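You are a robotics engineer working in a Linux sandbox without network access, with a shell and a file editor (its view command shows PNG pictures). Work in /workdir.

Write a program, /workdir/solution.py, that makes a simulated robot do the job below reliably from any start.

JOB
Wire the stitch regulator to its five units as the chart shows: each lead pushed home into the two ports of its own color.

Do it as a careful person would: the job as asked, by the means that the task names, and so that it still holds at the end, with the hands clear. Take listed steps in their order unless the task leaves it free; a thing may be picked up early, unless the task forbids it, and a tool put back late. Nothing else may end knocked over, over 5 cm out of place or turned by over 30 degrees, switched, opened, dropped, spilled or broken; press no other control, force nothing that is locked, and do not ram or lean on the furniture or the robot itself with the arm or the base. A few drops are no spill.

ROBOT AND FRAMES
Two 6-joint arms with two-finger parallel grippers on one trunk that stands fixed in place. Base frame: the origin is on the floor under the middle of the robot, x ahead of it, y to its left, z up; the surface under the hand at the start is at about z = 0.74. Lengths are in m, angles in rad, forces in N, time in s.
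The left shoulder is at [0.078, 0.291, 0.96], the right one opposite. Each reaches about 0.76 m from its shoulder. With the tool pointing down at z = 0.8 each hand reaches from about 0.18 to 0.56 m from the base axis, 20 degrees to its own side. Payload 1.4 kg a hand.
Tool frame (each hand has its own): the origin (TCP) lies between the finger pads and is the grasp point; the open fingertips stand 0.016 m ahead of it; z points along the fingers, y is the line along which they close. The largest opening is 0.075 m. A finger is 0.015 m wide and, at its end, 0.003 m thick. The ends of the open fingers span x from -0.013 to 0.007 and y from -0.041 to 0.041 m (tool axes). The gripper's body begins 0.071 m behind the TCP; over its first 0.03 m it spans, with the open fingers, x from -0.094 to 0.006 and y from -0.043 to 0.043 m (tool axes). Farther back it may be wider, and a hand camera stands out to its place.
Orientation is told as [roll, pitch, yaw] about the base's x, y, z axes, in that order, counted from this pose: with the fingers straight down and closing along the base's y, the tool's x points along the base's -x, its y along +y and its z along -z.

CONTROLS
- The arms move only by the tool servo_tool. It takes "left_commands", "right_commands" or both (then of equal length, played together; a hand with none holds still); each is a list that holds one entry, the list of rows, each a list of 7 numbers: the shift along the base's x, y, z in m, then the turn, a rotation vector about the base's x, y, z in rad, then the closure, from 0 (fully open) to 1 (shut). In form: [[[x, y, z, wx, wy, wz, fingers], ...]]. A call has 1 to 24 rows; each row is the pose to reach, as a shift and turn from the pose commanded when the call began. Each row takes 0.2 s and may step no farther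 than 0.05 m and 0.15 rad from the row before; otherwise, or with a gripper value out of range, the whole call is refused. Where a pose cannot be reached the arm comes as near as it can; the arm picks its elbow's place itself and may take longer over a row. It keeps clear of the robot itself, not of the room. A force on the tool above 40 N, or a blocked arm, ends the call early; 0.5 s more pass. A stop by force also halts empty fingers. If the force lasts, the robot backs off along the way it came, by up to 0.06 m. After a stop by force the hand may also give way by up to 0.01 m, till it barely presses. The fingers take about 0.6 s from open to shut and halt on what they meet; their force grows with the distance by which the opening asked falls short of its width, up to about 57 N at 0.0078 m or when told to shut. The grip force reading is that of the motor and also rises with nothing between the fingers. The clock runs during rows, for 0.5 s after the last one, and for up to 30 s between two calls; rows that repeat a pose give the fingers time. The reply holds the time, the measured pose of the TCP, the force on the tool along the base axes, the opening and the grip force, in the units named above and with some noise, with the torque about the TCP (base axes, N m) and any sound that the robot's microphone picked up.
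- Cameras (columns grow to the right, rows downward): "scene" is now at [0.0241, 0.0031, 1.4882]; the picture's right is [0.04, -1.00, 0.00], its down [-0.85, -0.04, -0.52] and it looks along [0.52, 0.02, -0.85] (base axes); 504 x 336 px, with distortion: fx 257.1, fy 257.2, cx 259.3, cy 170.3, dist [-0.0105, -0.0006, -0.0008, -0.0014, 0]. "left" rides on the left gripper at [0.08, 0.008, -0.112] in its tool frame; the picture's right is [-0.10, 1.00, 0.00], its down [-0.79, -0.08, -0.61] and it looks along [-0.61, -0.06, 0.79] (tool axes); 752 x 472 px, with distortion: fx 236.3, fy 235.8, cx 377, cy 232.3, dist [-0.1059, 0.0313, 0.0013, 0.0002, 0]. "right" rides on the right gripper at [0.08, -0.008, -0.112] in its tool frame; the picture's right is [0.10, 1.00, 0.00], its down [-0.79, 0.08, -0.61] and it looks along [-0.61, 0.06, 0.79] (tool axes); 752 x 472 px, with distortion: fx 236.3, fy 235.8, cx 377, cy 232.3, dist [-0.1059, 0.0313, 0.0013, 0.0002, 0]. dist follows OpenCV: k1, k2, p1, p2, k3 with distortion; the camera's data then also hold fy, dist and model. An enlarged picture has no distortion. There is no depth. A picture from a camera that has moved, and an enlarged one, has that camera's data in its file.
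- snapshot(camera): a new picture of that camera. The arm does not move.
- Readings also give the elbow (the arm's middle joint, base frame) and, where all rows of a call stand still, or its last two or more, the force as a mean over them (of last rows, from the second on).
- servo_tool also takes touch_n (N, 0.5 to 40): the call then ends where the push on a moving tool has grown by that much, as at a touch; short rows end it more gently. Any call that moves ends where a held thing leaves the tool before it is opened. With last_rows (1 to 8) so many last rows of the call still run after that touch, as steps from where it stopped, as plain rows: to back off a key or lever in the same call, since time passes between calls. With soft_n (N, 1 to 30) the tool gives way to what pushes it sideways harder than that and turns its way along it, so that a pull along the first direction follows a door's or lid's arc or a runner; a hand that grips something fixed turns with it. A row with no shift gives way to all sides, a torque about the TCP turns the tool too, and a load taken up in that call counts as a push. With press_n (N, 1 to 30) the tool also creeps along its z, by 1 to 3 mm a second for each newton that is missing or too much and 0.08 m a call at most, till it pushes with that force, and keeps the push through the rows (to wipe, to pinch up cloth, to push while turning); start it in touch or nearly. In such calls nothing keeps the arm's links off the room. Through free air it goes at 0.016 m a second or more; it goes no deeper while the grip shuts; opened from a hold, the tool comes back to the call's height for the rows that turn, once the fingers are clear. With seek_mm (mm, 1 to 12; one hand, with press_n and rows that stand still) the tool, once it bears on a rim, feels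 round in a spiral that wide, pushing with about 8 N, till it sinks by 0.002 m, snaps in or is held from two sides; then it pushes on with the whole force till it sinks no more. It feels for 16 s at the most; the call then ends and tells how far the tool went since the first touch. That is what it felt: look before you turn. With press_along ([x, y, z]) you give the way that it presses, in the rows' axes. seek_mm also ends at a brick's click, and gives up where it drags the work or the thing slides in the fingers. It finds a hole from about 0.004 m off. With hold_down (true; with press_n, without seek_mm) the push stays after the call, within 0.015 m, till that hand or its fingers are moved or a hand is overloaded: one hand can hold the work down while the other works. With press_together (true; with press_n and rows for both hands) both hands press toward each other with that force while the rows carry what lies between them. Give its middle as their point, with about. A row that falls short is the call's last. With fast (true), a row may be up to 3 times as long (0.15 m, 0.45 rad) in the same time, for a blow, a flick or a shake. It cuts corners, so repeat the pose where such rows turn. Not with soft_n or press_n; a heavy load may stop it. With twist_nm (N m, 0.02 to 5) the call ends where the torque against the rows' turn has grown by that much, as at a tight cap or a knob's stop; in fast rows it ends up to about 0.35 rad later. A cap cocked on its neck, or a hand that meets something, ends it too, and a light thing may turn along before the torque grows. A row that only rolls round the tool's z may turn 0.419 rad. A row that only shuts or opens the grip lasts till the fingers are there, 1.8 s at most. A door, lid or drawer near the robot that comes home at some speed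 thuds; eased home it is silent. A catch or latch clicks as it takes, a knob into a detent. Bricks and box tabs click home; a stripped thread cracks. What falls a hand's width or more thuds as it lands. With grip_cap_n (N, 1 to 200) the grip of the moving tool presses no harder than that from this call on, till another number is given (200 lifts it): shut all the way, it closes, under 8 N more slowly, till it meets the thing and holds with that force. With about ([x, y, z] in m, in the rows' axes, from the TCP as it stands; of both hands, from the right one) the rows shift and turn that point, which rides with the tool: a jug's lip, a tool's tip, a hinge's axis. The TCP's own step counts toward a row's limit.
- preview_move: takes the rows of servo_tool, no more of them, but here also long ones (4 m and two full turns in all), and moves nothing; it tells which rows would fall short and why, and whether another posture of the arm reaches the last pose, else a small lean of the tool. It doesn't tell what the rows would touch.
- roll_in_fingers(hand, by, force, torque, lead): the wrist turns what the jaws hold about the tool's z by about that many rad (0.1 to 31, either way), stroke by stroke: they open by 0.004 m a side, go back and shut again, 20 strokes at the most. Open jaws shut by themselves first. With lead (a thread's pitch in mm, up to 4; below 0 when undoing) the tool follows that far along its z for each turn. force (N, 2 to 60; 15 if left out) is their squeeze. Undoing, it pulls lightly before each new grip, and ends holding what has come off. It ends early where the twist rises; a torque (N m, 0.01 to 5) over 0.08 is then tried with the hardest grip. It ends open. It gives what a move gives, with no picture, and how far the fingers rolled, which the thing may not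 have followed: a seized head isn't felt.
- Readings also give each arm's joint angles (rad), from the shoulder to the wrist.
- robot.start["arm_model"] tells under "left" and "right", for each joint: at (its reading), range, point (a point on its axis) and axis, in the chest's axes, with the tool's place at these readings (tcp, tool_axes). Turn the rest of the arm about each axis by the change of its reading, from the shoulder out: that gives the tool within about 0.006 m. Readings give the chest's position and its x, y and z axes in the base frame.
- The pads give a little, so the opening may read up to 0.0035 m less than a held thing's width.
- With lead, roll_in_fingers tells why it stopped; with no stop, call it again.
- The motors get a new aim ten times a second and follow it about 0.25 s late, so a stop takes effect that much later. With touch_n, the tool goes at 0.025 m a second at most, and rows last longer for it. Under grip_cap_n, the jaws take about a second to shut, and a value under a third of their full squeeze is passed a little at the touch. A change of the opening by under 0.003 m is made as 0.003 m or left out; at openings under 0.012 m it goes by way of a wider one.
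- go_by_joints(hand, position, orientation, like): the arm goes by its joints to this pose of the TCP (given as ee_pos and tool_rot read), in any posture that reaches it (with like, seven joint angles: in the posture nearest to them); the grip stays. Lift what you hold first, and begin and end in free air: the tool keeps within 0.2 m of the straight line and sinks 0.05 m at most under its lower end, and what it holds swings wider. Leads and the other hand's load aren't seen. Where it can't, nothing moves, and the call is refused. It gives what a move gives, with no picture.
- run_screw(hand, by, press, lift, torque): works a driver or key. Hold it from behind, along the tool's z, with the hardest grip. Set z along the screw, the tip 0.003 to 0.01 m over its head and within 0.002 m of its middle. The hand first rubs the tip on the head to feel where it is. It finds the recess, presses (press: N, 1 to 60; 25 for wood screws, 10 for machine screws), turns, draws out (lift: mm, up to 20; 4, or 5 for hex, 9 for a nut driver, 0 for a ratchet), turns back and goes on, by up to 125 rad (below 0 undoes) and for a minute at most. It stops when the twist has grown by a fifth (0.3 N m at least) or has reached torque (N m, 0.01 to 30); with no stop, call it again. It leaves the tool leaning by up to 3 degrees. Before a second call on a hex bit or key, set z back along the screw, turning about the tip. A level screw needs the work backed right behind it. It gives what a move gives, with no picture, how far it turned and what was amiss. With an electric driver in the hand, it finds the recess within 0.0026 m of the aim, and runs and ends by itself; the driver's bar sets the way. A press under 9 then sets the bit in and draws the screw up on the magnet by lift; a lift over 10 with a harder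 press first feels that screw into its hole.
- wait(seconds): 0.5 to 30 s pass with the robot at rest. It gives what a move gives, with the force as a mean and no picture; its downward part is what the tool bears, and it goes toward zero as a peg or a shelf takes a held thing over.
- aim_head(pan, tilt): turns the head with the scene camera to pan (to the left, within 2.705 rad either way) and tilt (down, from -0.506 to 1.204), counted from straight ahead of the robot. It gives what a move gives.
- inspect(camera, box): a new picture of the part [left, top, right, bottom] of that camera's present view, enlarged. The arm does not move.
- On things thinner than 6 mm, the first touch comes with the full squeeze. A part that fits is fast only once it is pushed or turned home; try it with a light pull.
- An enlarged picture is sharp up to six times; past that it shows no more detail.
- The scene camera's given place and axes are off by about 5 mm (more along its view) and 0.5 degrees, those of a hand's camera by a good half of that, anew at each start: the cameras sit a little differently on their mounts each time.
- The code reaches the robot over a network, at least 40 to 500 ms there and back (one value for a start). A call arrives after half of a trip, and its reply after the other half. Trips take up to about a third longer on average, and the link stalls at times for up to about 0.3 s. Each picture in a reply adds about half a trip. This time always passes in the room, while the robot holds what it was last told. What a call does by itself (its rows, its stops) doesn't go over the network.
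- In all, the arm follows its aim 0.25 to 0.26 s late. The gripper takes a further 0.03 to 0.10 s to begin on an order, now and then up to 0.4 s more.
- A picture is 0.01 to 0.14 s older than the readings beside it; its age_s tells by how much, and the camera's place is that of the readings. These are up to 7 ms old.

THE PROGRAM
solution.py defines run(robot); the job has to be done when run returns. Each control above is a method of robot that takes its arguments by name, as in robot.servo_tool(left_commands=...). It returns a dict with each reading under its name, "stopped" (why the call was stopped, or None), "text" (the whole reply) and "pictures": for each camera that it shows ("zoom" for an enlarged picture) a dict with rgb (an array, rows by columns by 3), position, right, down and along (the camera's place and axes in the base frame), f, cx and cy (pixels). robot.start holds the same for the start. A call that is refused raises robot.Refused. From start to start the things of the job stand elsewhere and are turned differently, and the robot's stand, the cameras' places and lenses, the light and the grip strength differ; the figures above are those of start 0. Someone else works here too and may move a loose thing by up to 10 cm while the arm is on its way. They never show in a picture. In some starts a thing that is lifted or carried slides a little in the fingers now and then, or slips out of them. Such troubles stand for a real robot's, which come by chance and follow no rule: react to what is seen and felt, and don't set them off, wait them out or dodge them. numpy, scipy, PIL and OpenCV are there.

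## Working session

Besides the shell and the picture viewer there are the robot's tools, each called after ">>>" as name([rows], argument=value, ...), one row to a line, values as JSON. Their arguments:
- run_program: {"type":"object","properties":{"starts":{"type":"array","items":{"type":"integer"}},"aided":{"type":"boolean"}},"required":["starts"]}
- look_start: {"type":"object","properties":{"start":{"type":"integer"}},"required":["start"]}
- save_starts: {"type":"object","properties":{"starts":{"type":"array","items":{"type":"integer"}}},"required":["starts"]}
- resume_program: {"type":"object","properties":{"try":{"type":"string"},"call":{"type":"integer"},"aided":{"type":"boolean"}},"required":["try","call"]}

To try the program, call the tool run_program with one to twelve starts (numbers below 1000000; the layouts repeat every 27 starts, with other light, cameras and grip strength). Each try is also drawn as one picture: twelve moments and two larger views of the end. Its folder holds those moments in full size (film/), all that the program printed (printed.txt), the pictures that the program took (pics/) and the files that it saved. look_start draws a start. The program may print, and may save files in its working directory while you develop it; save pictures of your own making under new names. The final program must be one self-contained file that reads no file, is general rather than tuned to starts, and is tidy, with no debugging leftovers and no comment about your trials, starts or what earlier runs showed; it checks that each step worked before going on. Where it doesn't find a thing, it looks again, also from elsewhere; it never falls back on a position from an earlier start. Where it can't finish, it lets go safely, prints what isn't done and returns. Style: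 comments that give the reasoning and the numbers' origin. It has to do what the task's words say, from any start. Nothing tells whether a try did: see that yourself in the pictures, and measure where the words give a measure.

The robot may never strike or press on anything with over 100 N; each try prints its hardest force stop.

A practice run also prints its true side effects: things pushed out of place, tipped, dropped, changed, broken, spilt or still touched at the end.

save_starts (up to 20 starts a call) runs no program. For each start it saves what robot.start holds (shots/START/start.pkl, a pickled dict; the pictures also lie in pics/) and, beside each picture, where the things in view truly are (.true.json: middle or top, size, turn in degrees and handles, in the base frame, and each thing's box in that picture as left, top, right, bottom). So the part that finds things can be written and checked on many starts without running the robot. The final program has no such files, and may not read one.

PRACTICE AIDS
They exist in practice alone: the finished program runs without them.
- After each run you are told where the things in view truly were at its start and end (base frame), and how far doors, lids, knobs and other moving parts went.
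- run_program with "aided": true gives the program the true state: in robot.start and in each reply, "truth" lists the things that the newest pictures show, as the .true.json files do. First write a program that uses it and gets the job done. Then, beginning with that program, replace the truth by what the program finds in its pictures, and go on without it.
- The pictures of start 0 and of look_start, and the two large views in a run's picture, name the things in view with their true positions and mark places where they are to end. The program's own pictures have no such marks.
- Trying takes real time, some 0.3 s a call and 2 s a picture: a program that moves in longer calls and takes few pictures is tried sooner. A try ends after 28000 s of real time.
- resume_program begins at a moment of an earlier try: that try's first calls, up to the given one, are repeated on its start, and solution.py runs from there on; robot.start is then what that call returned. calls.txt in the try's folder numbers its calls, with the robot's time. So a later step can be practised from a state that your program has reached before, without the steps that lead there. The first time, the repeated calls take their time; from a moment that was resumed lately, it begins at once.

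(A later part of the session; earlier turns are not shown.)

```bash
cd /workdir; cat src/j_skills.py
```

```text
# ---------------------------------------------------------------------------
# What a hand does
# ---------------------------------------------------------------------------
PADS = np.array([0, 0, 0.010])                      # tool frame: the middle of the patch by which a plug is held
PLATE_DEPTH = 0.0005                                # how deep a tip seems to be that leans on a port's plate
# Another lead may arch before a port and be pinched there. A plug that comes down close to the plate
# from this height gets it under its body instead.
OVER_PORT = 0.033
STIFFNESS = np.array([80, 80, 80, 10, 10, 10.0])    # of the joints, N m per rad, from their give under known pushes


class Worker:
    """Carries out steps with one hand."""

    def __init__(self, hand, space):
        self.hand, self.space, self.row = hand, space, space.row
        self.calibrated = False
        self.held = None                    # the pose of the plug in the tool's frame
        self.plainly_held = False           # whether its outline bore that pose out
        self.lifted = None                  # the tool's pose over the spot where it took that plug
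        self.seen = None                    # the pose of the plug that was last seen from near
        self.colour = self.port = None      # of the plug in work

    def travel(self, goal, height=CARRY):
        path = self.space.route(self.hand, goal, height)
        if path is None:
            raise Setback("no free way")
        self.hand.follow(path)

    def calibrate(self):
        """The camera's seat on the hand from the fingers, then the arm's errors from views of the row."""
        hand = self.hand
        hand.opening = OPENING
        for x, y, yaw in ((-0.19, 0.2, 0), (-0.17, 0.12, -25), (-0.20, 0.28, 20)):
            self.travel(aim(self.row([x, y * hand.side, 0.09]), np.radians(yaw) * hand.side, 0))
            hand.look()
            view = hand.look(hand.tool.p, 3)
            tool, share = fit_fingers(view, hand.tool, hand.side)
            note(hand.name, "fingers", d6(tool - hand.tool), round(share, 2))  #DBG
            if share > 0.6:
                hand.mount = tool.inv() @ view.pose
                break
        else:
            raise Setback("the fingers were not made out")
        sightings = 0
        for x, y, z, yaw, pitch in ((-0.12, 0.2, 0.06, 0, 25), (-0.07, 0.06, 0.045, -15, 30), (-0.08, 0.22, 0.045, 20, 15),
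                                    (-0.09, 0.12, 0.05, 0, 35), (-0.10, 0.26, 0.05, -15, 30)):
            self.travel(aim(self.row([x, y * hand.side, z]), np.radians(yaw) * hand.side, np.radians(pitch)))
            sightings += self.sight()
            if sightings == 3:
                break
        if sightings < 2:
            raise Setback("the hand's camera did not find the ports")
        self.calibrated = True

    def sight(self):
        view = self.hand.look()
        before = view.pose  #DBG
        fits = self.hand.sight_row(view, self.row)
        if fits is None or not self.calibrated: note("  sight", fits, d6(view.pose - before))  #DBG
        return fits is not None

    # --- taking and laying ---
    def see(self, plug, search=False):
        """A new look at a plug on the table; with search, one that may lie 3 cm from where it is thought."""
        view = self.hand.look(plug.p, 3 if search else 4)
        fit, share = refine_plug(view, self.colour, plug, search)
        note("  see", self.colour, fmt(self.row.inv() @ fit), round(share, 2), off_truth(fit, self.colour))  #DBG
        if share < 0.35:
            raise Setback("the plug is not where it was seen")
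        self.seen = fit
        return fit

    def grasp_on(self, plug, backward, pitch):
        """The tool's pose on a plug as seen. The pads square a plug that is rolled by a few degrees, but
        catch it by its edges if it lies aslant on a cable: then the hand slants with it, as far as it can."""
        roll, nose, heading = Rotation.from_matrix(plug.R).as_euler("xyz")
        tilt = np.array([wrap(4 * roll) / 4, nose])
        tilt = np.sign(tilt) * np.clip(np.abs(tilt) - np.radians([4, 1.5]), 0, np.radians([15, 8]))
        for part in (1, 0.5, 0):
            slanted = Pose(plug.p, Rotation.from_euler("xyz", [*(part * tilt), heading]).as_matrix())
            pose = grasp_pose(slanted, backward, pitch)
            if self.space.allows(self.hand, pose, 0):
                return pose
        raise Setback("the plug lies otherwise than planned")

    def is_round(self, plug, backward, pitch):
        """Whether the open fingers stand where they are to close."""
        miss = turn(-Z * plug.heading()) @ (self.hand.tool.p - self.grasp_on(plug, backward, pitch).p)
        note("  grasp miss", (miss * 1e3).round(1), self.hand.force)  #DBG
        return (np.abs(miss + Z * 0.0005) < ([0.005, 0.005, 0.0035] if self.port is None else [0.0035, 0.005, 0.0025])).all()

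    def take(self, step):
        """Looks from ever nearer while the fingers come down. Returns whether the plug is held flat."""
        hand, grasp = self.hand, (step.backward, step.pitch)
        hand.opening = GRASP_OPENING
        self.travel(self.grasp_on(step.plug, *grasp).shifted(Z * 0.04), CARRY + 0.04)
        plug = self.see(step.plug, search=True)
        if abs(wrap(plug.heading() - step.plug.heading())) > 0.6:
            raise Setback("the plug lies otherwise than planned")
        for attempt in range(4):
            if attempt % 2 == 0:
                hand.move(self.grasp_on(plug, *grasp).shifted(Z * 0.016), step=0.015)
                plug = self.see(plug)
            hand.move(self.grasp_on(plug, *grasp), step=0.008, touching=True)
            plug = self.see(plug)
            if self.is_round(plug, *grasp):
                return self.close_on(plug, step.backward, anyhow=True)
        raise Setback("the fingers did not get round the plug")

    def take_anew(self, spot, pitch):
        """Sets the held plug down and takes it with this pitch. The fingers stay close on both sides, so that
        the cable cannot swing it away meanwhile; it may still push or pull it along them."""
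        hand = self.hand
        self.set_down(spot)
        plug = hand.tool @ self.held
        plug = level([*plug.p[:2], TABLE + BODY[2]], plug.heading())
        before = np.arcsin(hand.tool.R[:, 2] @ plug.R[:, 0])
        self.loosen(2 * BODY[1] + 0.003)
        hand.move(*[grasp_pose(plug, False, between) for between in np.linspace(before, pitch, 4)[1:]], step=0.01, touching=True)
        if not self.is_round(plug, False, pitch):
            hand.move(grasp_pose(plug, False, pitch), step=0.005, touching=True)
        self.close_on(plug, False)
        self.lift(0.008, 0.0012)

    def close_on(self, plug, backward, anyhow=False):
        """The pads centre and square the plug; its place along them and its pitch stay as seen. The opening
        reads 1 mm less than the width of what is held; a cable that is caught as well adds 1.5 mm or more.
        With anyhow, a plug that is held on its side or by its edges will do. Returns whether it is held flat."""
        hand = self.hand
        seen = hand.tool.inv() @ plug
        along, across = unit(seen.R[:, 0] * [1, 0, 1]), -Y if backward else Y
        why = hand.grip(0)
        note("  width", hand.width, "held", fmt(Pose(seen.p * [1, 0, 1], np.c_[along, across, np.cross(along, across)])), "seen", fmt(seen))  #DBG
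        flat, on_side = np.abs(hand.width + 0.001 - 2 * BODY[1:]) < 0.0009
        by_edges = 0.015 < hand.width < 0.0217 and np.abs(seen.R[1, 1:]).min() > np.sin(np.radians(8))
        if why or not (flat or anyhow and (on_side or by_edges)):
            raise Setback(why or "the fingers do not hold the plug alone")
        self.held = Pose(seen.p * [1, 0, 1], np.c_[along, across, np.cross(along, across)])
        return flat

    def tip_over(self):
        """A plug on its narrow side falls flat once it is rolled by more than 37 degrees. A twist in the cable
        may have stood it up, and would do so again from one of the two sides; so they are tried in turn."""
        hand, plug = self.hand, self.hand.tool @ self.held
        senses = sorted((1, -1), key=lambda sense: self.space.tippings[self.colour, sense])
        for sense, yaw, height in itertools.product(senses, np.radians([0, 30, -30, 60, -60, 90, -90]), (0.010, 0.017, 0.025)):
            goal = Pose(plug.p + Z * height, turn(Z * yaw) @ plug.R @ turn(X * sense * np.radians(55))) @ self.held.inv()
            away = Z * 0.02 - goal.R[:, 2] * 0.025
            path = (self.space.allows(hand, goal, 0.3) and self.space.allows(hand, goal.shifted(away), 0)
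                    and hand.path(hand.tool.shifted(Z * height), goal, step=0.015))
            if path and min(self.space.clearance(hand, q) for q in path) > 0:
                note("  tipping", height, sense, yaw)  #DBG
                self.space.tippings[self.colour, sense] += 1
                hand.follow(path)
                self.let_go(away)
                return

    def set_down(self, spot, run_up=0.0):
        """Lowers the held plug onto the spot, coming from this far behind it."""
        goal = spot.shifted(Z * (min(self.seen.p[2] - spot.p[2], 0.002) - 0.001)) @ self.held.inv()
        before = goal.shifted(0.012 * Z - run_up * spot.R[:, 0])
        self.travel(before if self.space.allows(self.hand, before, 0.3) else goal.shifted(0.012 * Z))
        self.hand.move(goal, step=0.01, touching=True)

    def loosen(self, opening):
        hand = self.hand
        hand.opening, hand.pull = opening, np.zeros(6)
        hand.send([hand.q] * 3)
        self.held = None

    def let_go(self, away):
        self.loosen(GRASP_OPENING)
        self.hand.move(self.hand.tool.shifted(away), step=0.02)

    # --- plugging in ---
    def fit_held(self, doubts, front=True, guess=level([0, 0, 0], 0), view=None):
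        """The held plug's pose in the tool's frame as the camera sees it, and the share of its outline that fits."""
        hand = self.hand
        view = view or hand.look(hand.tool(self.held.p), 5)

        def hidden(points, places):
            x, y, _ = hand.tool.inv()(places).T         # the pads sink in and hide a little of the sides
            return (np.abs(y) > BODY[1] - 0.0018) & (x < FINGERTIP[0] + 0.001) | (not front) & (points[:, 0] > 0)

        fit, share = fit_plug(view, hand.tool @ self.held @ guess, self.colour, doubts, hidden=hidden)
        return hand.tool.inv() @ fit, share

    def lift(self, along=0.002, across=0.002):
        self.lifted = self.hand.tool.shifted(Z * 0.035)
        self.hand.move(self.lifted, step=0.015)
        self.measure_hold(along, across)

    def see_hold(self, along, across):
        """How the held plug sits, which may have slid or tipped, and the share of its outline that fits."""
        view = self.hand.look(self.hand.tool(self.held.p), 5)
        held, share = self.fit_held([along, 0.001, across, 0.01, 0.035, 0.005], view=view)
        if share < 0.75:
            guesses = [Pose([x, 0, z], turn(Y * pitch)) for x, z, pitch in
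                       ((0, 0, 0), (0, -0.005, 0), (0, 0.005, 0), (0.012, 0, 0), (-0.012, 0, 0), (0, -0.002, 0.25), (0, 0.002, -0.25))]
            held, share = max([(held, share + 0.1)] + [
                self.fit_held([0.004 + along, 0.001, 2 * across, 0.01, 0.2, 0.005], guess=guess, view=view)
                for guess in guesses], key=lambda item: item[1])
        note("  hold", d6(self.held.inv() @ held - level([0, 0, 0], 0)), round(share, 2), self.hand.width)  #DBG
        return held, share

    def measure_hold(self, along=0.002, across=0.002):
        """Done over the table, where the outline is plain. Given is how far the plug may be from where it is
        thought, along and across its length. Glare on its top spoils the outline or feigns a tilt; a second
        look with the hand turned by 25 degrees is free of it."""
        hand = self.hand
        held, share = self.see_hold(along, across)
        if share < 0.8 or abs((self.held.inv() @ held).R[2, 0]) > 0.15:
            yaw = np.copysign(np.radians(25), wrap(self.row.heading() - (hand.tool @ self.held).heading()))
            path = self.space.route(hand, hand.tool + np.r_[0, 0, 0, Z * yaw], 0)
            if path:
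                hand.follow(path)
                held, share = max((held, share), self.see_hold(along, across), key=lambda item: item[1])
        self.plainly_held = share > 0.8
        if share > 0.4:
            self.held = held

    def has_slid(self):
        """Before the port, whose plate has the plug's own colour, only the plug's rear can be told."""
        held, share = self.fit_held([0.0002, 0.001, 0.003, 0.002, 0.002, 0.002], front=False)
        note("  slid?", d6(self.held.inv() @ held - level([0, 0, 0], 0)), round(share, 2), self.hand.width)  #DBG
        return np.linalg.norm(held.p - self.held.p) > 0.001 if share > 0.5 else self.colour != "black"

    def tip(self):
        """The pose of the held plug's tip in the tool's frame."""
        return self.held @ level([BODY[0] + TIPS[self.colour][0], 0, 0], 0)

    def tool_at(self, depth, aside=(0, 0), pitch=0.0):
        """The tool's pose that has the held plug's tip at this depth in the port."""
        return self.port @ Pose([depth, *aside], turn(Y * pitch)) @ self.tip().inv()

    def tip_place(self):
        return (self.port.inv() @ self.hand.tool @ self.tip()).p

    def press(self, depth, loads, aside=(0, 0), pitch=0.0):
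        """Rows that lean on the plug with these forces (N, along the port's axes). Each joint is sent beyond
        its place by just what gives that force at the tip, so the soft arm does not cock the plug."""
        hand, port = self.hand, self.port
        q = hand.joints_for(self.tool_at(depth, aside, pitch), hand.q)
        J = hand.jacobian(q + hand.offsets(q), port([depth, *aside]) - hand.errors[10:])
        give = J[:3].T @ port.R / STIFFNESS[:, None]
        lead = hand.pull + 0.6 * FRICTION * np.tanh(np.linalg.solve(J, np.r_[port.R[:, 0], 0, 0, 0]) / 0.5)
        hand.send([q + lead + give @ load for load in loads], fast=True)
        if hand.width < BODY[1]:
            raise Setback("the plug has left the fingers")

    def touch_plate(self):
        """The camera tells least well how far along its line of sight the plug sits; that may be 5 mm off.
        A touch on the plate beside the mouth tells it. To show the same outline from 1 mm farther off,
        the plug has to be pitched by 0.45 degrees. Returns whether the touch came about where it should."""
        hand, aside = self.hand, (0.008 * self.hand.side, 0)
        hand.move(self.tool_at(-0.009, (aside[0], OVER_PORT)), self.tool_at(-0.009, aside), step=0.012, touching=True)
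        hand.move(self.tool_at(-0.004, aside), self.tool_at(0.001, aside), step=0.005, touching=True)
        self.press(0.001, [[force, 0, 0] for force in (3, 6, 8, 8, 5, 3)], aside)
        self.sight()
        note_tip("plate", self)  #DBG
        depth, across, _ = self.tip_place()
        farther = PLATE_DEPTH - depth
        if abs(across) > 0.005 and abs(farther) < 0.007:            # clear of the mouth, so truly on the plate
            tip = self.tip()
            ray = -tip.inv()(hand.mount.p)
            self.held = tip @ Pose(farther * ray / ray[0], turn(-Y * 8 * farther)) @ tip.inv() @ self.held
        hand.move(self.tool_at(-0.009, aside), self.tool_at(-0.011), step=0.007)
        return abs(farther) < 0.007

    def enter(self):
        """From just before the port, brings the tip into its mouth, which takes it from 1.5 mm off. The arm
        lands within a millimetre or so. A tip that meets the rim is drawn back and tried again, in the end
        a little to each side. Returns whether it is in."""
        hand = self.hand
        for aside in 0.0018 * np.array([(0, 0), (0, 0), (0, 0.5), (0, -1), (1, 0.5), (-1, 0.5)]):
            hand.move(self.tool_at(-0.005, aside), step=0.005)
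            note_tip("at 4", self)  #DBG
            hand.move(self.tool_at(0.003, aside), step=0.002, touching=True)
            note_tip("in", self)  #DBG
            way = aside - self.tip_place()[1:]
            way *= 2 / max(np.linalg.norm(way), 0.001)
            self.press(0.001, [[force, *(way * part)] for force, part in
                               ((1.5, 0.5), (2.5, 1), (2.5, 1), (4, 1), (7, 0.5), (10, 0), (10, 0), (6, 0), (3, 0))])
            least = 0.0016 if np.linalg.norm(self.tip_place()[1:]) < 0.0015 else 0.0028
            if self.colour == "red":            # its long pin slides in freely for 11 mm
                note_tip("feel red", self)  #DBG
                hand.move(self.tool_at(0.014), step=0.002, touching=True)
                least = 0.006
            self.sight()
            note_tip("feel 0", self)  #DBG
            if self.tip_place()[0] > least:
                return True
            hand.move(self.tool_at(-0.011), step=0.007)
        return False

    def follow_pivot(self):
        """A plug that is guided by its port turns between the pads. Its axis runs through the port's mouth,
        which tells by how much. The first 0.4 mm of a miss are put down to play and error of sight."""
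        tip = self.port.inv() @ self.hand.tool @ self.tip()
        miss = tip.p[2] - tip.p[0] * tip.R[2, 0]
        angle = np.sign(miss) * max(abs(miss) - 0.0004, 0) / self.port.inv()(self.hand.tool(PADS))[0]
        pivot = turn(-Y * np.clip(angle, -0.12, 0.12))
        self.held = Pose(PADS - pivot @ PADS, pivot) @ self.held

    def push(self, force, pitch=0.0):
        """Cocked by 2 degrees a plug wedges, so it is set straight first. Over 20 N the command lies so far
        ahead that a push of more than 0.6 s would count as a blocked arm; hence two short ones.
        Returns whether the plug snapped in."""
        hand, length = self.hand, TIPS[self.colour][0]
        depth = min(self.tip_place()[0], length)
        if depth > 0.003:
            self.follow_pivot()
        if np.linalg.norm((self.tool_at(depth, pitch=pitch) - hand.tool)[3:]) > np.radians(0.7):
            hand.move(self.tool_at(depth, pitch=pitch), step=0.002, touching=True)
            note_tip("straight", self)  #DBG
        loads = [[f, 0, 0] for f in (5, 10, 15, 18, force, force, 18, force, force, 18, 12, 7, 3)]
        self.press(min(depth + 0.004, length), loads, pitch=pitch)
        self.sight()
        note_tip(f"push {force}", self)  #DBG
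        return "snap" in hand.heard or "click" in hand.heard

    def push_home(self, number, pushes=7):
        """A plug takes up to 24 N. One that will not go is tilted a little either way in later pushes. The catch
        snaps up to 3 mm before the end, so one more push follows it. A plug that is home is felt within 0.8 mm of
        its full depth; one that pinches a cable stays 3.5 mm short. Returns whether it is home."""
        for attempt, (force, pitch) in enumerate(((19, 0), (24, 0), (24, 0), (24, -1), (24, 1), (27, -2), (27, 2))[:pushes]):
            if attempt == 2 and self.tip_place()[0] < 0.003:        # it has not got past the mouth
                break
            if self.push(force, np.radians(pitch)):
                self.space.snapped.add(number)
                self.push(24)
                break
        return self.tip_place()[0] > TIPS[self.colour][0] - (0.0018 if number in self.space.snapped else 0.0008)

    def release(self, number):
        hand = self.hand
        self.space.fill(number)
        hand.send([hand.q + 0.3 * hand.lag, hand.q])
        self.let_go(Z * 0.045 - self.port.R[:, 0] * 0.015)
        note("  released", tip_truth(self.colour, self.port))  #DBG

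    def finish(self, number):
        """Pushes the plug home and lets go of it, or else draws it out. Returns whether it is home."""
        try:
            home = self.push_home(number)
            if not home:
                self.space.vacate(number)
                self.hand.move(self.tool_at(-0.008), step=0.004, touching=True)
        except Setback:
            if self.tip_place()[0] > 0.002:         # it stays in the port; the head will tell how it stands
                self.release(number)
            raise
        if home:
            self.release(number)
        return home

    def sits_well(self):
        """Whether the pads have the plug's rear half, and the hand has room when the plug is home."""
        x, _, z = self.held.inv()(PADS)
        home = self.hand.joints_for(self.tool_at(TIPS[self.colour][0]))
        return (-0.0135 < x < 0 and -0.003 < z < 0.0075 and self.hand.room(home) > 0.03
                and self.space.clearance(self.hand, home) > -0.002)

    def plug_in(self, number):
        """Takes the held plug to its port. Whenever something is amiss, it goes back over the spot where the
        plug was picked up, to see how it sits, and to take it anew if need be. The last two attempts go on
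        even if the pictures leave doubt."""
        hand = self.hand
        for attempt in range(4):
            last = attempt >= 2
            if not (self.sits_well() and (last or self.plainly_held)):
                if last:
                    break
                plug = hand.tool @ self.held
                self.take_anew(level([*plug.p[:2], TABLE + BODY[2]], plug.heading()), PLUGGING_PITCH[number])
                continue
            self.travel(self.tool_at(-0.028, (0, OVER_PORT)), CARRY + 0.01)
            self.sight()
            if (last or not self.has_slid()) and self.touch_plate() and self.enter() and self.finish(number):
                return
            hand.move(self.tool_at(-0.028, (0, max(self.tip_place()[2], 0.004))), step=0.01)
            self.travel(self.lifted)
            self.measure_hold()
        raise Setback("the plug did not go in")

    def push_again(self, number, plug):
        """For a plug that stands in its port but is not home. The port tells where it is."""
        hand, goal = self.hand, grasp_pose(plug, False, PLUGGING_PITCH[number])
        hand.opening = GRASP_OPENING
        self.travel(goal.shifted(Z * 0.045 - self.port.R[:, 0] * 0.015), CARRY + 0.04)
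        for height in (0.02, 0.007, 0):
            self.sight()
            hand.move(goal.shifted(Z * height), step=0.01)
        try:
            self.close_on(plug, False)
        except Setback:
            if hand.width < BODY[1]:                # there is no plug
                self.space.vacate(number)
            raise
        if number in self.space.snapped:            # it has been home, so nothing is in its way
            self.push_home(number, 3)
            self.release(number)
        elif not self.finish(number):
            raise Setback("the plug did not go in")

    def do(self, step):
        self.colour, self.seen = step.colour, None
        self.port = None if step.port is None else self.space.port(step.port)
        self.hand.reset_command()
        if not self.calibrated:
            self.calibrate()
        if step.port in self.space.filled:
            self.push_again(step.port, step.plug)
            return
        flat = self.take(step)
        if step.port is None:
            self.set_down(step.spot, 0.025)             # the run-up draws the cable straight
        if not flat:
            self.tip_over()
        elif step.port is None:
            self.let_go(Z * 0.05)
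        else:
            if step.spot:
                self.take_anew(step.spot, PLUGGING_PITCH[step.port])
            else:
                self.lift()
            self.plug_in(step.port)

    def put_down(self):
        """Sets what is held onto the table, clear of the ports."""
        hand = self.hand
        plug = hand.tool @ self.held
        place = self.row.inv()(plug.p)
        if place[0] > -0.11 and abs(wrap(plug.heading() - self.row.heading())) < 0.5:
            hand.move(hand.tool.shifted(self.row.R[:, 0] * (-0.11 - place[0])), step=0.015, touching=True)
        for short in (0, 0.005, 0.01, 0.02):
            goal = hand.tool.shifted(Z * (TABLE + BODY[2] + short - plug.p[2]))
            if self.space.allows(hand, goal, -0.5):
                hand.move(goal, step=0.015, touching=True)
                return

    def withdraw(self):
        """From wherever a step ended: lays down what is held, lets go and parks. A stop on the way is
        no reason to stay."""
        hand = self.hand
        with suppress(Setback):
            if self.held and hand.width > 0.008:
                self.put_down()
        with suppress(Setback):
            if hand.opening < GRASP_OPENING:
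                self.let_go(Z * 0.05)
        for _ in range(3):
            with suppress(Setback):
                hand.follow(self.space.way_out(hand))
                break
```

```bash
cd /workdir; cat src/i_plan.py src/k_run.py src/g_space.py
```

```text
# ---------------------------------------------------------------------------
# What to do next. The plugs lie with their tips toward the robot, and a wrist rolls only 120 degrees
# either way. So most plugs are first taken backward, laid down pointing sideways, and taken anew.
# ---------------------------------------------------------------------------
CABLE = 0.31                                # length of a cable between its plugs
CARRY = PORT_Z + 0.03                       # at this height a held plug passes over those that are in
# A grasp of a plug, and the port to push it into or the spot to lay it on. With both, it is set down on that
# spot on its way to the port and taken anew with the pitch for plugging in.
Step = namedtuple("Step", "cost hand colour plug backward pitch port spot")


def direction(start, end):
    return np.arctan2(*(end - start)[1::-1])


class Planner:
    def __init__(self, hands, space):
        self.hands, self.space = hands, space
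        self.tried = []                     # the steps so far: a plug that still lies as it did asks for another way
        self.failures = Counter()           # by colour
        self.current = None                 # the colour in work
        self.clearings = Counter()          # by colour: how many plugs were moved out of its way
        self.pushes = Counter()             # by port: how often its plug was pushed again
        # What it costs each hand to serve each port: an arm pushes best straight ahead.
        self.serves = {}
        for hand, n in itertools.product(hands, range(len(PORTS))):
            q = hand.joints_for(grasp_pose(space.home(n), False, PLUGGING_PITCH[n]))
            if hand.room(q) > 0.15 and abs(q[0]) < np.radians(48):
                self.serves[hand, n] = (q[0] / np.radians(35)) ** 2

    def under_lead(self, colour, point):
        """Whether a point lies where a lead will hang between its ports (half an ellipse), or so near
        that the fingers would not get by."""
        a, b = (PORTS[n][1] for n in ports_of(colour))
        depth = 0.43 * np.sqrt(CABLE ** 2 - (a - b) ** 2)
        x, y, _ = self.space.row.inv()(point)
        return np.hypot((y - (a + b) / 2) / (abs(a - b) / 2 + 0.045), min(x + 0.05, 0) / (depth + 0.015)) < 1

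    def task(self, colour, plug, loose):
        """The plug's port, the turn that brings it there without a loop in the cable, and the point
        from which the cable leads to it."""
        row, ports = self.space.row, ports_of(colour)
        empty = self.space.empty(colour)
        others = [other for other in loose if other is not plug]
        if len(empty) == 1:
            port, = empty
            first = self.space.port(sum(ports) - port)
            end, anchor = first([-0.04, 0, 0]), first([-0.08, 0, 0])
            to_left = port == ports[0]
        else:
            # Each plug turns away from the other, which gets the port that is nearer to it.
            other = others[0] if others else plug @ level([-0.2, 0, 0], np.pi)
            port = max(empty, key=lambda n: np.linalg.norm(self.space.port(n).p - other.p))
            end, anchor = other.p, other([-0.07, 0, 0])
            anchor = anchor - row.R[:, 0] * max(row.inv()(anchor)[0] + 0.03, 0)
            to_left = np.sin(direction(end, plug.p) - row.heading()) > 0
        chord = (direction(end, plug.p) - row.heading()) % (2 * np.pi)
        heading = chord + wrap(plug.heading() - row.heading() - chord)
        return port, (0 if to_left else 2 * np.pi) - heading, anchor

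    def penalty(self, hand, plug, backward):
        return sum(1.5 if step.hand is hand and step.backward == backward else 0.5
                   for step in self.tried if np.linalg.norm((step.plug - plug) * [1, 1, 1, 0, 0, 0.1]) < 0.022)

    def pluggings(self, colour, plug, port):
        """The grasps from which a hand can go on to the port, as steps, cheapest first. More upright
        fingers reach plugs that are turned 35 degrees farther, but have to take them anew on the way."""
        way = 3 * np.linalg.norm(self.space.port(port).p - plug.p)
        steps = [Step(self.serves[hand, port] + way + self.penalty(hand, plug, False) + 0.9 * (pitch < 0.5),
                      hand, colour, plug, False, pitch, port, None)
                 for hand in self.hands for pitch in (PLUGGING_PITCH[port], *np.radians([20, 3, -12, -25]))
                 if (hand, port) in self.serves and abs(wrap(plug.heading() - direction(hand.points[0], plug.p))) < 2.3]
        return (step for step in sorted(steps, key=lambda step: step.cost)
                if self.space.allows(step.hand, grasp_pose(plug, False, step.pitch), 1))

    def plugging(self, layout, colour, plug, port):
        """The cheapest step that ends with the plug in its port, or None."""
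        row, end = self.space.row, self.space.port(port)([-0.10, 0, 0])
        finished = [other for other in COLOURS if not self.space.empty(other)]
        spots = []
        for part, dx, dy, turned in itertools.product((0, 0.25, 0.5, 0.75, 1), (0, -0.03, 0.03), (0, -0.03, 0.03), (0.25, 0.5, 0.75, 1)):
            place = plug.p + part * (end - plug.p) + row.R @ [dx, dy, 0]
            spot = level([*place[:2], TABLE + BODY[2]], plug.heading() - turned * wrap(plug.heading() - row.heading()))
            if TABLE_EDGE + 0.045 < row.inv()(spot.p)[0] < -0.07:
                cost = 25 * layout.clutter(colour, spot, 0.036, 0.027) + sum(self.under_lead(lead, spot.p) for lead in finished)
                spots.append((cost + 0.2 * turned + 6 * np.linalg.norm(spot.p - plug.p), spot))
        spots.sort(key=lambda item: item[0])
        for step in self.pluggings(colour, plug, port):
            if step.pitch == PLUGGING_PITCH[port]:
                return step
            for cost, spot in spots:
                if all(self.space.allows(step.hand, grasp_pose(spot, False, pitch), 1) for pitch in (PLUGGING_PITCH[port], step.pitch)):
                    return step._replace(cost=step.cost + cost, spot=spot)
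        return None

    def spots(self, layout, colour, plug, to_turn, anchor, avoid):
        """Where the plug could be laid, as (cost, pose, turn left to do), cheapest first. The cable is
        springy: a plug stays as it is laid only if it points away from the anchor on a nearly taut cable."""
        row, sense = self.space.row, np.sign(to_turn)
        finished = [other for other in COLOURS if not self.space.empty(other)]
        spots = []
        for left, bend, reach in itertools.product(np.radians(np.arange(30, max(np.degrees(abs(to_turn)), 170), 15)),
                                                   np.radians([-20, 0, 15, 30, 45, 60]), (0.10, 0.14, 0.18, 0.22)):
            heading = row.heading() - sense * left
            place = level(anchor, heading - sense * bend)([reach, 0, 0])
            spot = level([*place[:2], TABLE + BODY[2]], heading)
            if not TABLE_EDGE + 0.045 < row.inv()(spot.p)[0] < -0.07 or avoid and self.under_lead(avoid, spot.p):
                continue
            cost = (bend / np.radians(55)) ** 2 + ((reach - 0.22) / 0.11) ** 2 + 0.4 * left
            cost += 25 * layout.clutter(colour, spot, 0.036, 0.027) + sum(self.under_lead(lead, spot.p) for lead in finished)
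            spots.append((cost, spot, left))
        return sorted(spots, key=lambda item: item[0])

    def laying(self, layout, colour, plug, loose, avoid=None):
        """The cheapest step that lays the plug better, and from under the lead to avoid; or None."""
        port, to_turn, anchor = self.task(colour, plug, loose)
        sense = np.sign(to_turn)
        for margin in (1, 0.3):
            grasps = [(self.penalty(hand, plug, backward) + 1 - margin, hand, backward, pitch)
                      for hand in self.hands for backward in (True, False) for pitch in np.radians([15, 3, 25, -12, 35, 42, -25])
                      if self.space.allows(hand, grasp_pose(plug, backward, pitch), margin)]
            if grasps:
                break
        best = None
        for cost, spot, left in self.spots(layout, colour, plug, to_turn, anchor, avoid) if grasps else []:
            if best and cost >= best.cost:
                break
            # It should be fit to be plugged in from there, though the cable swings it back by up to 33 degrees.
            following = [left + swing < 3 and
                         next(self.pluggings(colour, level(spot.p, spot.heading() - sense * swing), port), None)
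                         for swing in np.radians([5, 20, 33])]
            if not any(following) and not avoid and left > abs(to_turn) - 0.9:
                continue
            cost += np.mean([step.cost if step else 2.5 + left for step in following])
            for extra, hand, backward, pitch in sorted(grasps, key=lambda grasp: grasp[0]):
                if best and cost + extra >= best.cost:
                    break
                # The wrist has to roll the way that the plug is to turn.
                yaw = wrap(plug.heading() + np.pi * backward) + to_turn - sense * left
                goal = grasp_pose(spot, backward, pitch)
                if abs(yaw) < np.pi and self.space.allows(hand, goal, 1) and self.space.route(
                        hand, goal, CARRY, hand.joints_for(grasp_pose(plug, backward, pitch))):
                    best = Step(cost + extra, hand, colour, plug, backward, pitch, None, spot)
        return best and best._replace(cost=best.cost + 1.5)

    def step_for(self, layout, colour, loose):
        steps = []
        for plug in loose:
            port, to_turn, _ = self.task(colour, plug, loose)
            # A lead that has cost many steps is let go the other way round too, which leaves a loop in it.
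            stubborn = sum(step.colour == colour for step in self.tried) > 9
            step = self.plugging(layout, colour, plug, port) if abs(to_turn) < np.pi or stubborn else None
            if not step or step.cost > 2.5:
                steps.append(self.laying(layout, colour, plug, loose))
            steps.append(step)
        # Fingers that come down on another lead would catch it, and so would a plug that is lifted from under one.
        steps = [step._replace(cost=step.cost + 10 * layout.clutter(colour, step.plug, 0.018, 0.021)
                               + 4 * layout.pinned(colour, step.plug)) for step in steps if step]
        return min(steps, key=lambda step: step.cost, default=None)

    def pushing(self, layout):
        """The step for a plug that stands in its port but is not home, or None."""
        for number in sorted(layout.not_home(self.space), key=self.pushes.__getitem__):
            hands = sorted((hand for hand in self.hands if (hand, number) in self.serves), key=lambda hand: self.serves[hand, number])
            if hands and self.pushes[number] < 4:
                hand = hands[self.pushes[number] // 2 % len(hands)]
                self.pushes[number] += 1
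                plug = self.space.home(number) @ level([-max(layout.seated[number][0], 0), 0, 0], 0)
                return Step(0, hand, PORTS[number][0], plug, False, PLUGGING_PITCH[number], number, None)
        return None

    def next_step(self, layout, loose, insist=False):
        """A lead that is begun is finished first, and one that lies on another before that one. Else the one
        that would bury the fewest plugs comes next, and those plugs are moved out beforehand. With insist,
        no other lead is turned to while one is half done."""
        def buried(colour):
            return [(other, plug) for other in COLOURS for plug in loose[other]
                    if other != colour and self.under_lead(colour, plug.p)]

        def rank(colour):
            covered = [np.exp(-min(np.linalg.norm(spot - plug.p[:2]) for plug in loose[colour]) / 0.08)
                       for upper, lower, spot in layout.crossings if lower == colour and loose[upper]]
            return (self.failures[colour] // 3 - 4 * (colour in half_done) - 4 * (colour == self.current) + len(buried(colour))
                    + 2.5 * bool(covered) + 5 * max(covered, default=0), -max(plug.p[0] for plug in loose[colour]))

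        half_done = [colour for colour in COLOURS if len(self.space.empty(colour)) == 1]
        for colour in sorted((colour for colour in insist and half_done or COLOURS if loose[colour]), key=rank):
            step = self.step_for(layout, colour, loose[colour])
            if not step:
                continue
            self.current = colour
            for other, plug in buried(colour) if self.clearings[colour] < 3 else []:
                clearing = layout.pinned(other, plug) < 0.4 and self.laying(layout, other, plug, loose[other], avoid=colour)
                if clearing:
                    self.clearings[colour] += 1
                    return clearing
            return step
        return None


# ---------------------------------------------------------------------------
# The job
# ---------------------------------------------------------------------------
STEPS = 70                                  # a smooth run takes about 25


class Job:
    def __init__(self, robot):
        self.robot, self.head = robot, Head(robot)
        self.hands = [Hand(robot, name, robot.start["arm_model"][name]) for name in ("left", "right")]
        self.space = self.layout = None
        self.near = []                      # plugs as a hand's camera has seen them since the last change

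    def clear_view(self):
        for hand in self.hands:
            with suppress(Setback):
                hand.follow(hand.path(park_pose(hand)) or hand.swing(park_pose(hand), hand.q))

    def find_row(self):
        for number in range(len(HEAD_POSES)):
            self.head.aim(number)
            row = self.head.find_row()
            if row:
                return row
        raise Setback("the row of ports was not found")

    def survey(self, look):
        """Looks the table over and returns the loose plugs by colour. Later looks are taken with the head
        turned otherwise, and accept fainter plugs."""
        self.head.aim(look)
        layout = self.layout = Layout(self.head, self.space, least=1.1 - 0.08 * look)
        loose = {}
        for colour in COLOURS:
            plugs = layout.plugs[colour]
            # A plug has been pulled out if its port shows none and one too many lies clearly on the table.
            for number in self.space.filled & set(ports_of(colour)):
                if layout.seated[number][1] < 0.4 and sum(score > 1.5 for score, _ in plugs) > len(self.space.empty(colour)):
                    self.space.vacate(number)
            loose[colour] = [next((seen for seen in self.near[::-1] if np.linalg.norm(seen.p - plug.p) < 0.008
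                                   and abs(wrap(seen.heading() - plug.heading())) < 0.3), plug)
                             for _, plug in plugs[:len(self.space.empty(colour))]]
        note_layout(self.space.row, layout, loose)  #DBG
        return loose

    def choose(self, planner):
        """The next step, or None if all is done or nothing more can be done."""
        for look in range(5):
            loose = self.survey(look)
            step = planner.pushing(self.layout) or planner.next_step(self.layout, loose, look < 2)
            if step or len(self.space.filled) == len(PORTS):
                return step
        return None

    def work(self):
        self.clear_view()
        self.space = Space(self.find_row())
        note("row", fmt(self.space.row))  #DBG
        preset(self)  #DBG
        workers = {hand: Worker(hand, self.space) for hand in self.hands}
        planner = Planner(self.hands, self.space)
        for _ in range(STEPS):
            step = self.choose(planner)
            if step is None:
                return
            note_step(self.space.row, step, locals())  #DBG
            worker = workers[step.hand]
            planner.tried.append(step)
            try:
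                worker.do(step)
                self.near = []
            except Setback as setback:
                note("SETBACK", setback)  #DBG
                planner.failures[step.colour] += 1
                self.near += [level([*worker.seen.p[:2], TABLE + BODY[2]], worker.seen.heading())] if worker.seen else []
            finally:
                worker.withdraw()
        self.survey(0)

    def undone(self):
        """What is left to do, in words."""
        if self.layout is None:
            return ["no lead is plugged in"]
        short = self.layout.not_home(self.space)
        return [f"the {colour} lead is not home in {'the regulator' if abs(along) < 0.12 else 'its unit'}"
                for number, (colour, along) in enumerate(PORTS) if number not in self.space.filled or number in short]


def run(robot):
    job = Job(robot)
    try:
        job.work()
    except (Setback, robot.Refused) as reason:
        print("Stopped:", reason)
    undone = job.undone()
    print("Not done: " + "; ".join(undone) + "." if undone else "All ten plugs are home.")


# ---------------------------------------------------------------------------
# Room for the hands
# ---------------------------------------------------------------------------
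# What stands on and round the table, as boxes (low and high corner) in the row's frame.
FIXTURES = np.array([
    [[0.0, -0.355, -1], [1, 0.375, 0.036]],         # the units
    [[0.010, 0.150, -1], [1, 0.285, 0.078]],        # the encoders' wheels
    [[0.008, -0.262, -1], [1, -0.148, 0.105]],      # the screen
    [[0.080, -0.30, -1], [1, 0.40, 0.40]],          # the chart
    [[-1, -1, -1], [1, -0.535, 1]],                 # the wall on the right
    [[-0.12, 0.51, -1], [1, 1, 0.08]],              # the cone of thread
    [[-0.30, 0.58, -1], [1, 1, 0.35]]])             # the sewing machine
# The robot's own pedestal and shoulders, base frame, with the margin that its controller keeps.
OWN_BODY = np.array([[[-1, -1, 0], [0.160, 1, 0.885]], [[-1, -1, 0], [0.125, 1, 1.0]]])
TABLE_EDGE = -0.28                                  # the table's front edge, row frame
GRASP_OPENING = 0.036
FINGER_ENDS = np.array([[0.0053, 0, 0.0148], [-0.006, 0, 0.0166]])     # the two corners of a finger's end
# A plug is pushed in with the fingers leaning by this much, port by port: with less, their sloping backs meet
# the unit's upper edge before the plug is home (the screen is the highest); with more, the camera meets the
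# table where the plug is picked up.
PLUGGING_PITCH = np.radians([35] * 8 + [38, 35])


def hand_balls():
    """The hand as balls (x, y, z, radius) in the tool's frame: the edges of the fingers, then body and camera."""
    edges = [((0.0053, 0.022, 0.0148), (0.006, 0.035, -0.071)), ((-0.006, 0.022, 0.0166), (-0.094, 0.035, -0.064))]
    fingers = [np.linspace(a, b, 12) * [1, side, 1] for a, b in edges for side in (1, -1)]
    body = itertools.product((-0.094, -0.044, 0.006), (-0.05, 0, 0.05), (-0.071, -0.101))
    return np.vstack([np.c_[np.vstack(fingers), np.zeros(48)], [(*point, 0.002) for point in body],
                      [0.08, 0, -0.112, 0.032], [0.04, 0, -0.125, 0.02], [-0.044, 0, -0.14, 0.04]])


HAND_BALLS = hand_balls()


def grasp_pose(plug, backward, pitch):
    """The tool's pose on a plug that lies on the table. Forward, the tip points away from the hand's camera
    and the body's front stays free, as needed for plugging in. Backward, it can only be turned and moved.
    The fingers end 4 mm over the plug's underside, which is a cable's thickness."""
    R = aim(np.zeros(3), np.pi * backward, pitch).R
    ends = FINGER_ENDS @ R.T
    corner = X * (0.004 if backward else -0.010) + Z * (0.004 - BODY[2] + ends[0, 2] - ends[:, 2].min())
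    tool = plug @ Pose(corner - ends[0], R)
    lowest = min(tool(FINGER_ENDS + Y * side * GRASP_OPENING / 2)[:, 2].min() for side in (1, -1))
    return tool.shifted(Z * max(TABLE + 0.002 - lowest, 0))


def park_pose(hand):
    """High and to the side, where the arm hides nothing of the table from the head."""
    return aim([0.29, 0.30 * hand.side, 1.09], 0, np.radians(30))


def ports_of(colour):
    return [number for number, port in enumerate(PORTS) if port[0] == colour]


def gap(points, radii, boxes):
    """The least distance between balls and boxes."""
    outside = np.maximum(boxes[:, 0] - points[:, None], points[:, None] - boxes[:, 1])
    return (np.linalg.norm(np.maximum(outside, 0), axis=2) + np.minimum(outside.max(2), 0) - radii[:, None]).min()


class Space:
    def __init__(self, row):
        self.row = row
        self.filled = set()                         # numbers of the ports that have their plug
        self.snapped = set()                        # and of those where it was heard to snap in
        self.first_seen = {}                        # by port and pose of the head: how far its plug seemed from home
        self.tippings = Counter()                   # by colour and sense: how often a plug was tipped over

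    def fill(self, number):
        self.filled.add(number)
        self.first_seen[number] = {}

    def vacate(self, number):
        self.filled.discard(number)
        self.snapped.discard(number)

    def empty(self, colour):
        return [number for number in ports_of(colour) if number not in self.filled]

    def port(self, number):
        return self.row @ level([0, PORTS[number][1], 0], 0)

    def home(self, number):
        """The pose of a plug that is home: its body rests against the plate."""
        return self.port(number) @ level([-BODY[0], 0, 0], 0)

    def clearance(self, hand, q):
        tool, joints, _ = hand.chain(q + hand.offsets(q))
        points = np.vstack([tool(HAND_BALLS[:, :3]), joints[3:5], np.linspace(joints[2], joints[3], 4)[:3]])
        points = self.row.inv()(points + hand.errors[10:])
        radii = np.r_[HAND_BALLS[:, 3], [0.05] * 5]
        plugs = [[[-0.04, PORTS[n][1] - 0.009, -0.008], [0, PORTS[n][1] + 0.009, 0.008]] for n in self.filled]
        other = self.row.inv()([0.24, -0.30 * hand.side, 1.2]) + np.array([[-0.13, -0.06, -0.13], [0.13, 0.06, 0.2]])
        over_table = (points[:, 2] + PORT_Z - TABLE - radii)[48:]       # the fingers are meant to come near it
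        return min(gap(points, radii, np.array([*FIXTURES, *plugs, other])), over_table.min(),
                   gap(hand.chain(q)[0](HAND_BALLS[48:, :3]), HAND_BALLS[48:, 3], OWN_BODY))

    def allows(self, hand, tool, margin):
        """Whether the hand can take this pose and the one 35 mm above it, with a margin (1: ample, 0: none)."""
        q = None
        for pose in (tool, tool.shifted(Z * 0.035)):
            q = hand.joints_for(pose, q)
            if hand.room(q) < 0.025 + 0.07 * margin or self.clearance(hand, q) < 0.001 + 0.006 * margin:
                return False
        return True

    def ways(self, hand, goal, height, start):
        """Paths up to a height, across and down to the goal: the plainest first, then higher ones, ones that
        keep farther from the row, one that rises last and one that swings by the joints."""
        now = hand.true_at(start)
        for higher, back in ((0, 0), (0, 0.05), (0.04, 0), (0.04, 0.05), (0.09, 0), (0.09, 0.06)):
            a, b = [pose.shifted(Z * max(height + higher - pose.p[2], 0)) for pose in (now, goal)]
            limit = max(a.p[0], b.p[0]) - back
            yield hand.path(a, *[pose.shifted(X * min(limit - pose.p[0], 0)) for pose in (a, b)], b, goal, start=start)
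        a, b = [pose.shifted(Z * max(height - pose.p[2], 0)) for pose in (now, goal)]
        if b.p[2] > a.p[2] + 0.05:
            yield hand.path(a, b.shifted(Z * (a.p[2] - b.p[2])), goal, start=start)
        up = hand.path(a, start=start) or [start]
        across = hand.swing(b, up[-1])
        if across and min(hand.true_at(q).p[2] for q in across) > height - 0.02:
            down = hand.path(goal, start=across[-1])
            yield down and up + across + down

    def route(self, hand, goal, height, start=None):
        """The first of those paths that is free, or None."""
        start = hand.q if start is None else start
        least = min(0.004, self.clearance(hand, start) - 0.002)
        return next((path for path in self.ways(hand, goal, height, start)
                     if path and all(self.clearance(hand, q) > least for q in path[:-1])), None)

    def way_out(self, hand):
        """A path to the parking place: a free one, else the one with the most room."""
        goal, height = park_pose(hand), PORT_Z + 0.08
        paths = (path for path in self.ways(hand, goal, height, hand.q) if path)
        return self.route(hand, goal, height) or max(paths, key=lambda path: min(self.clearance(hand, q) for q in path),
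                                                     default=hand.swing(goal, hand.q))
```

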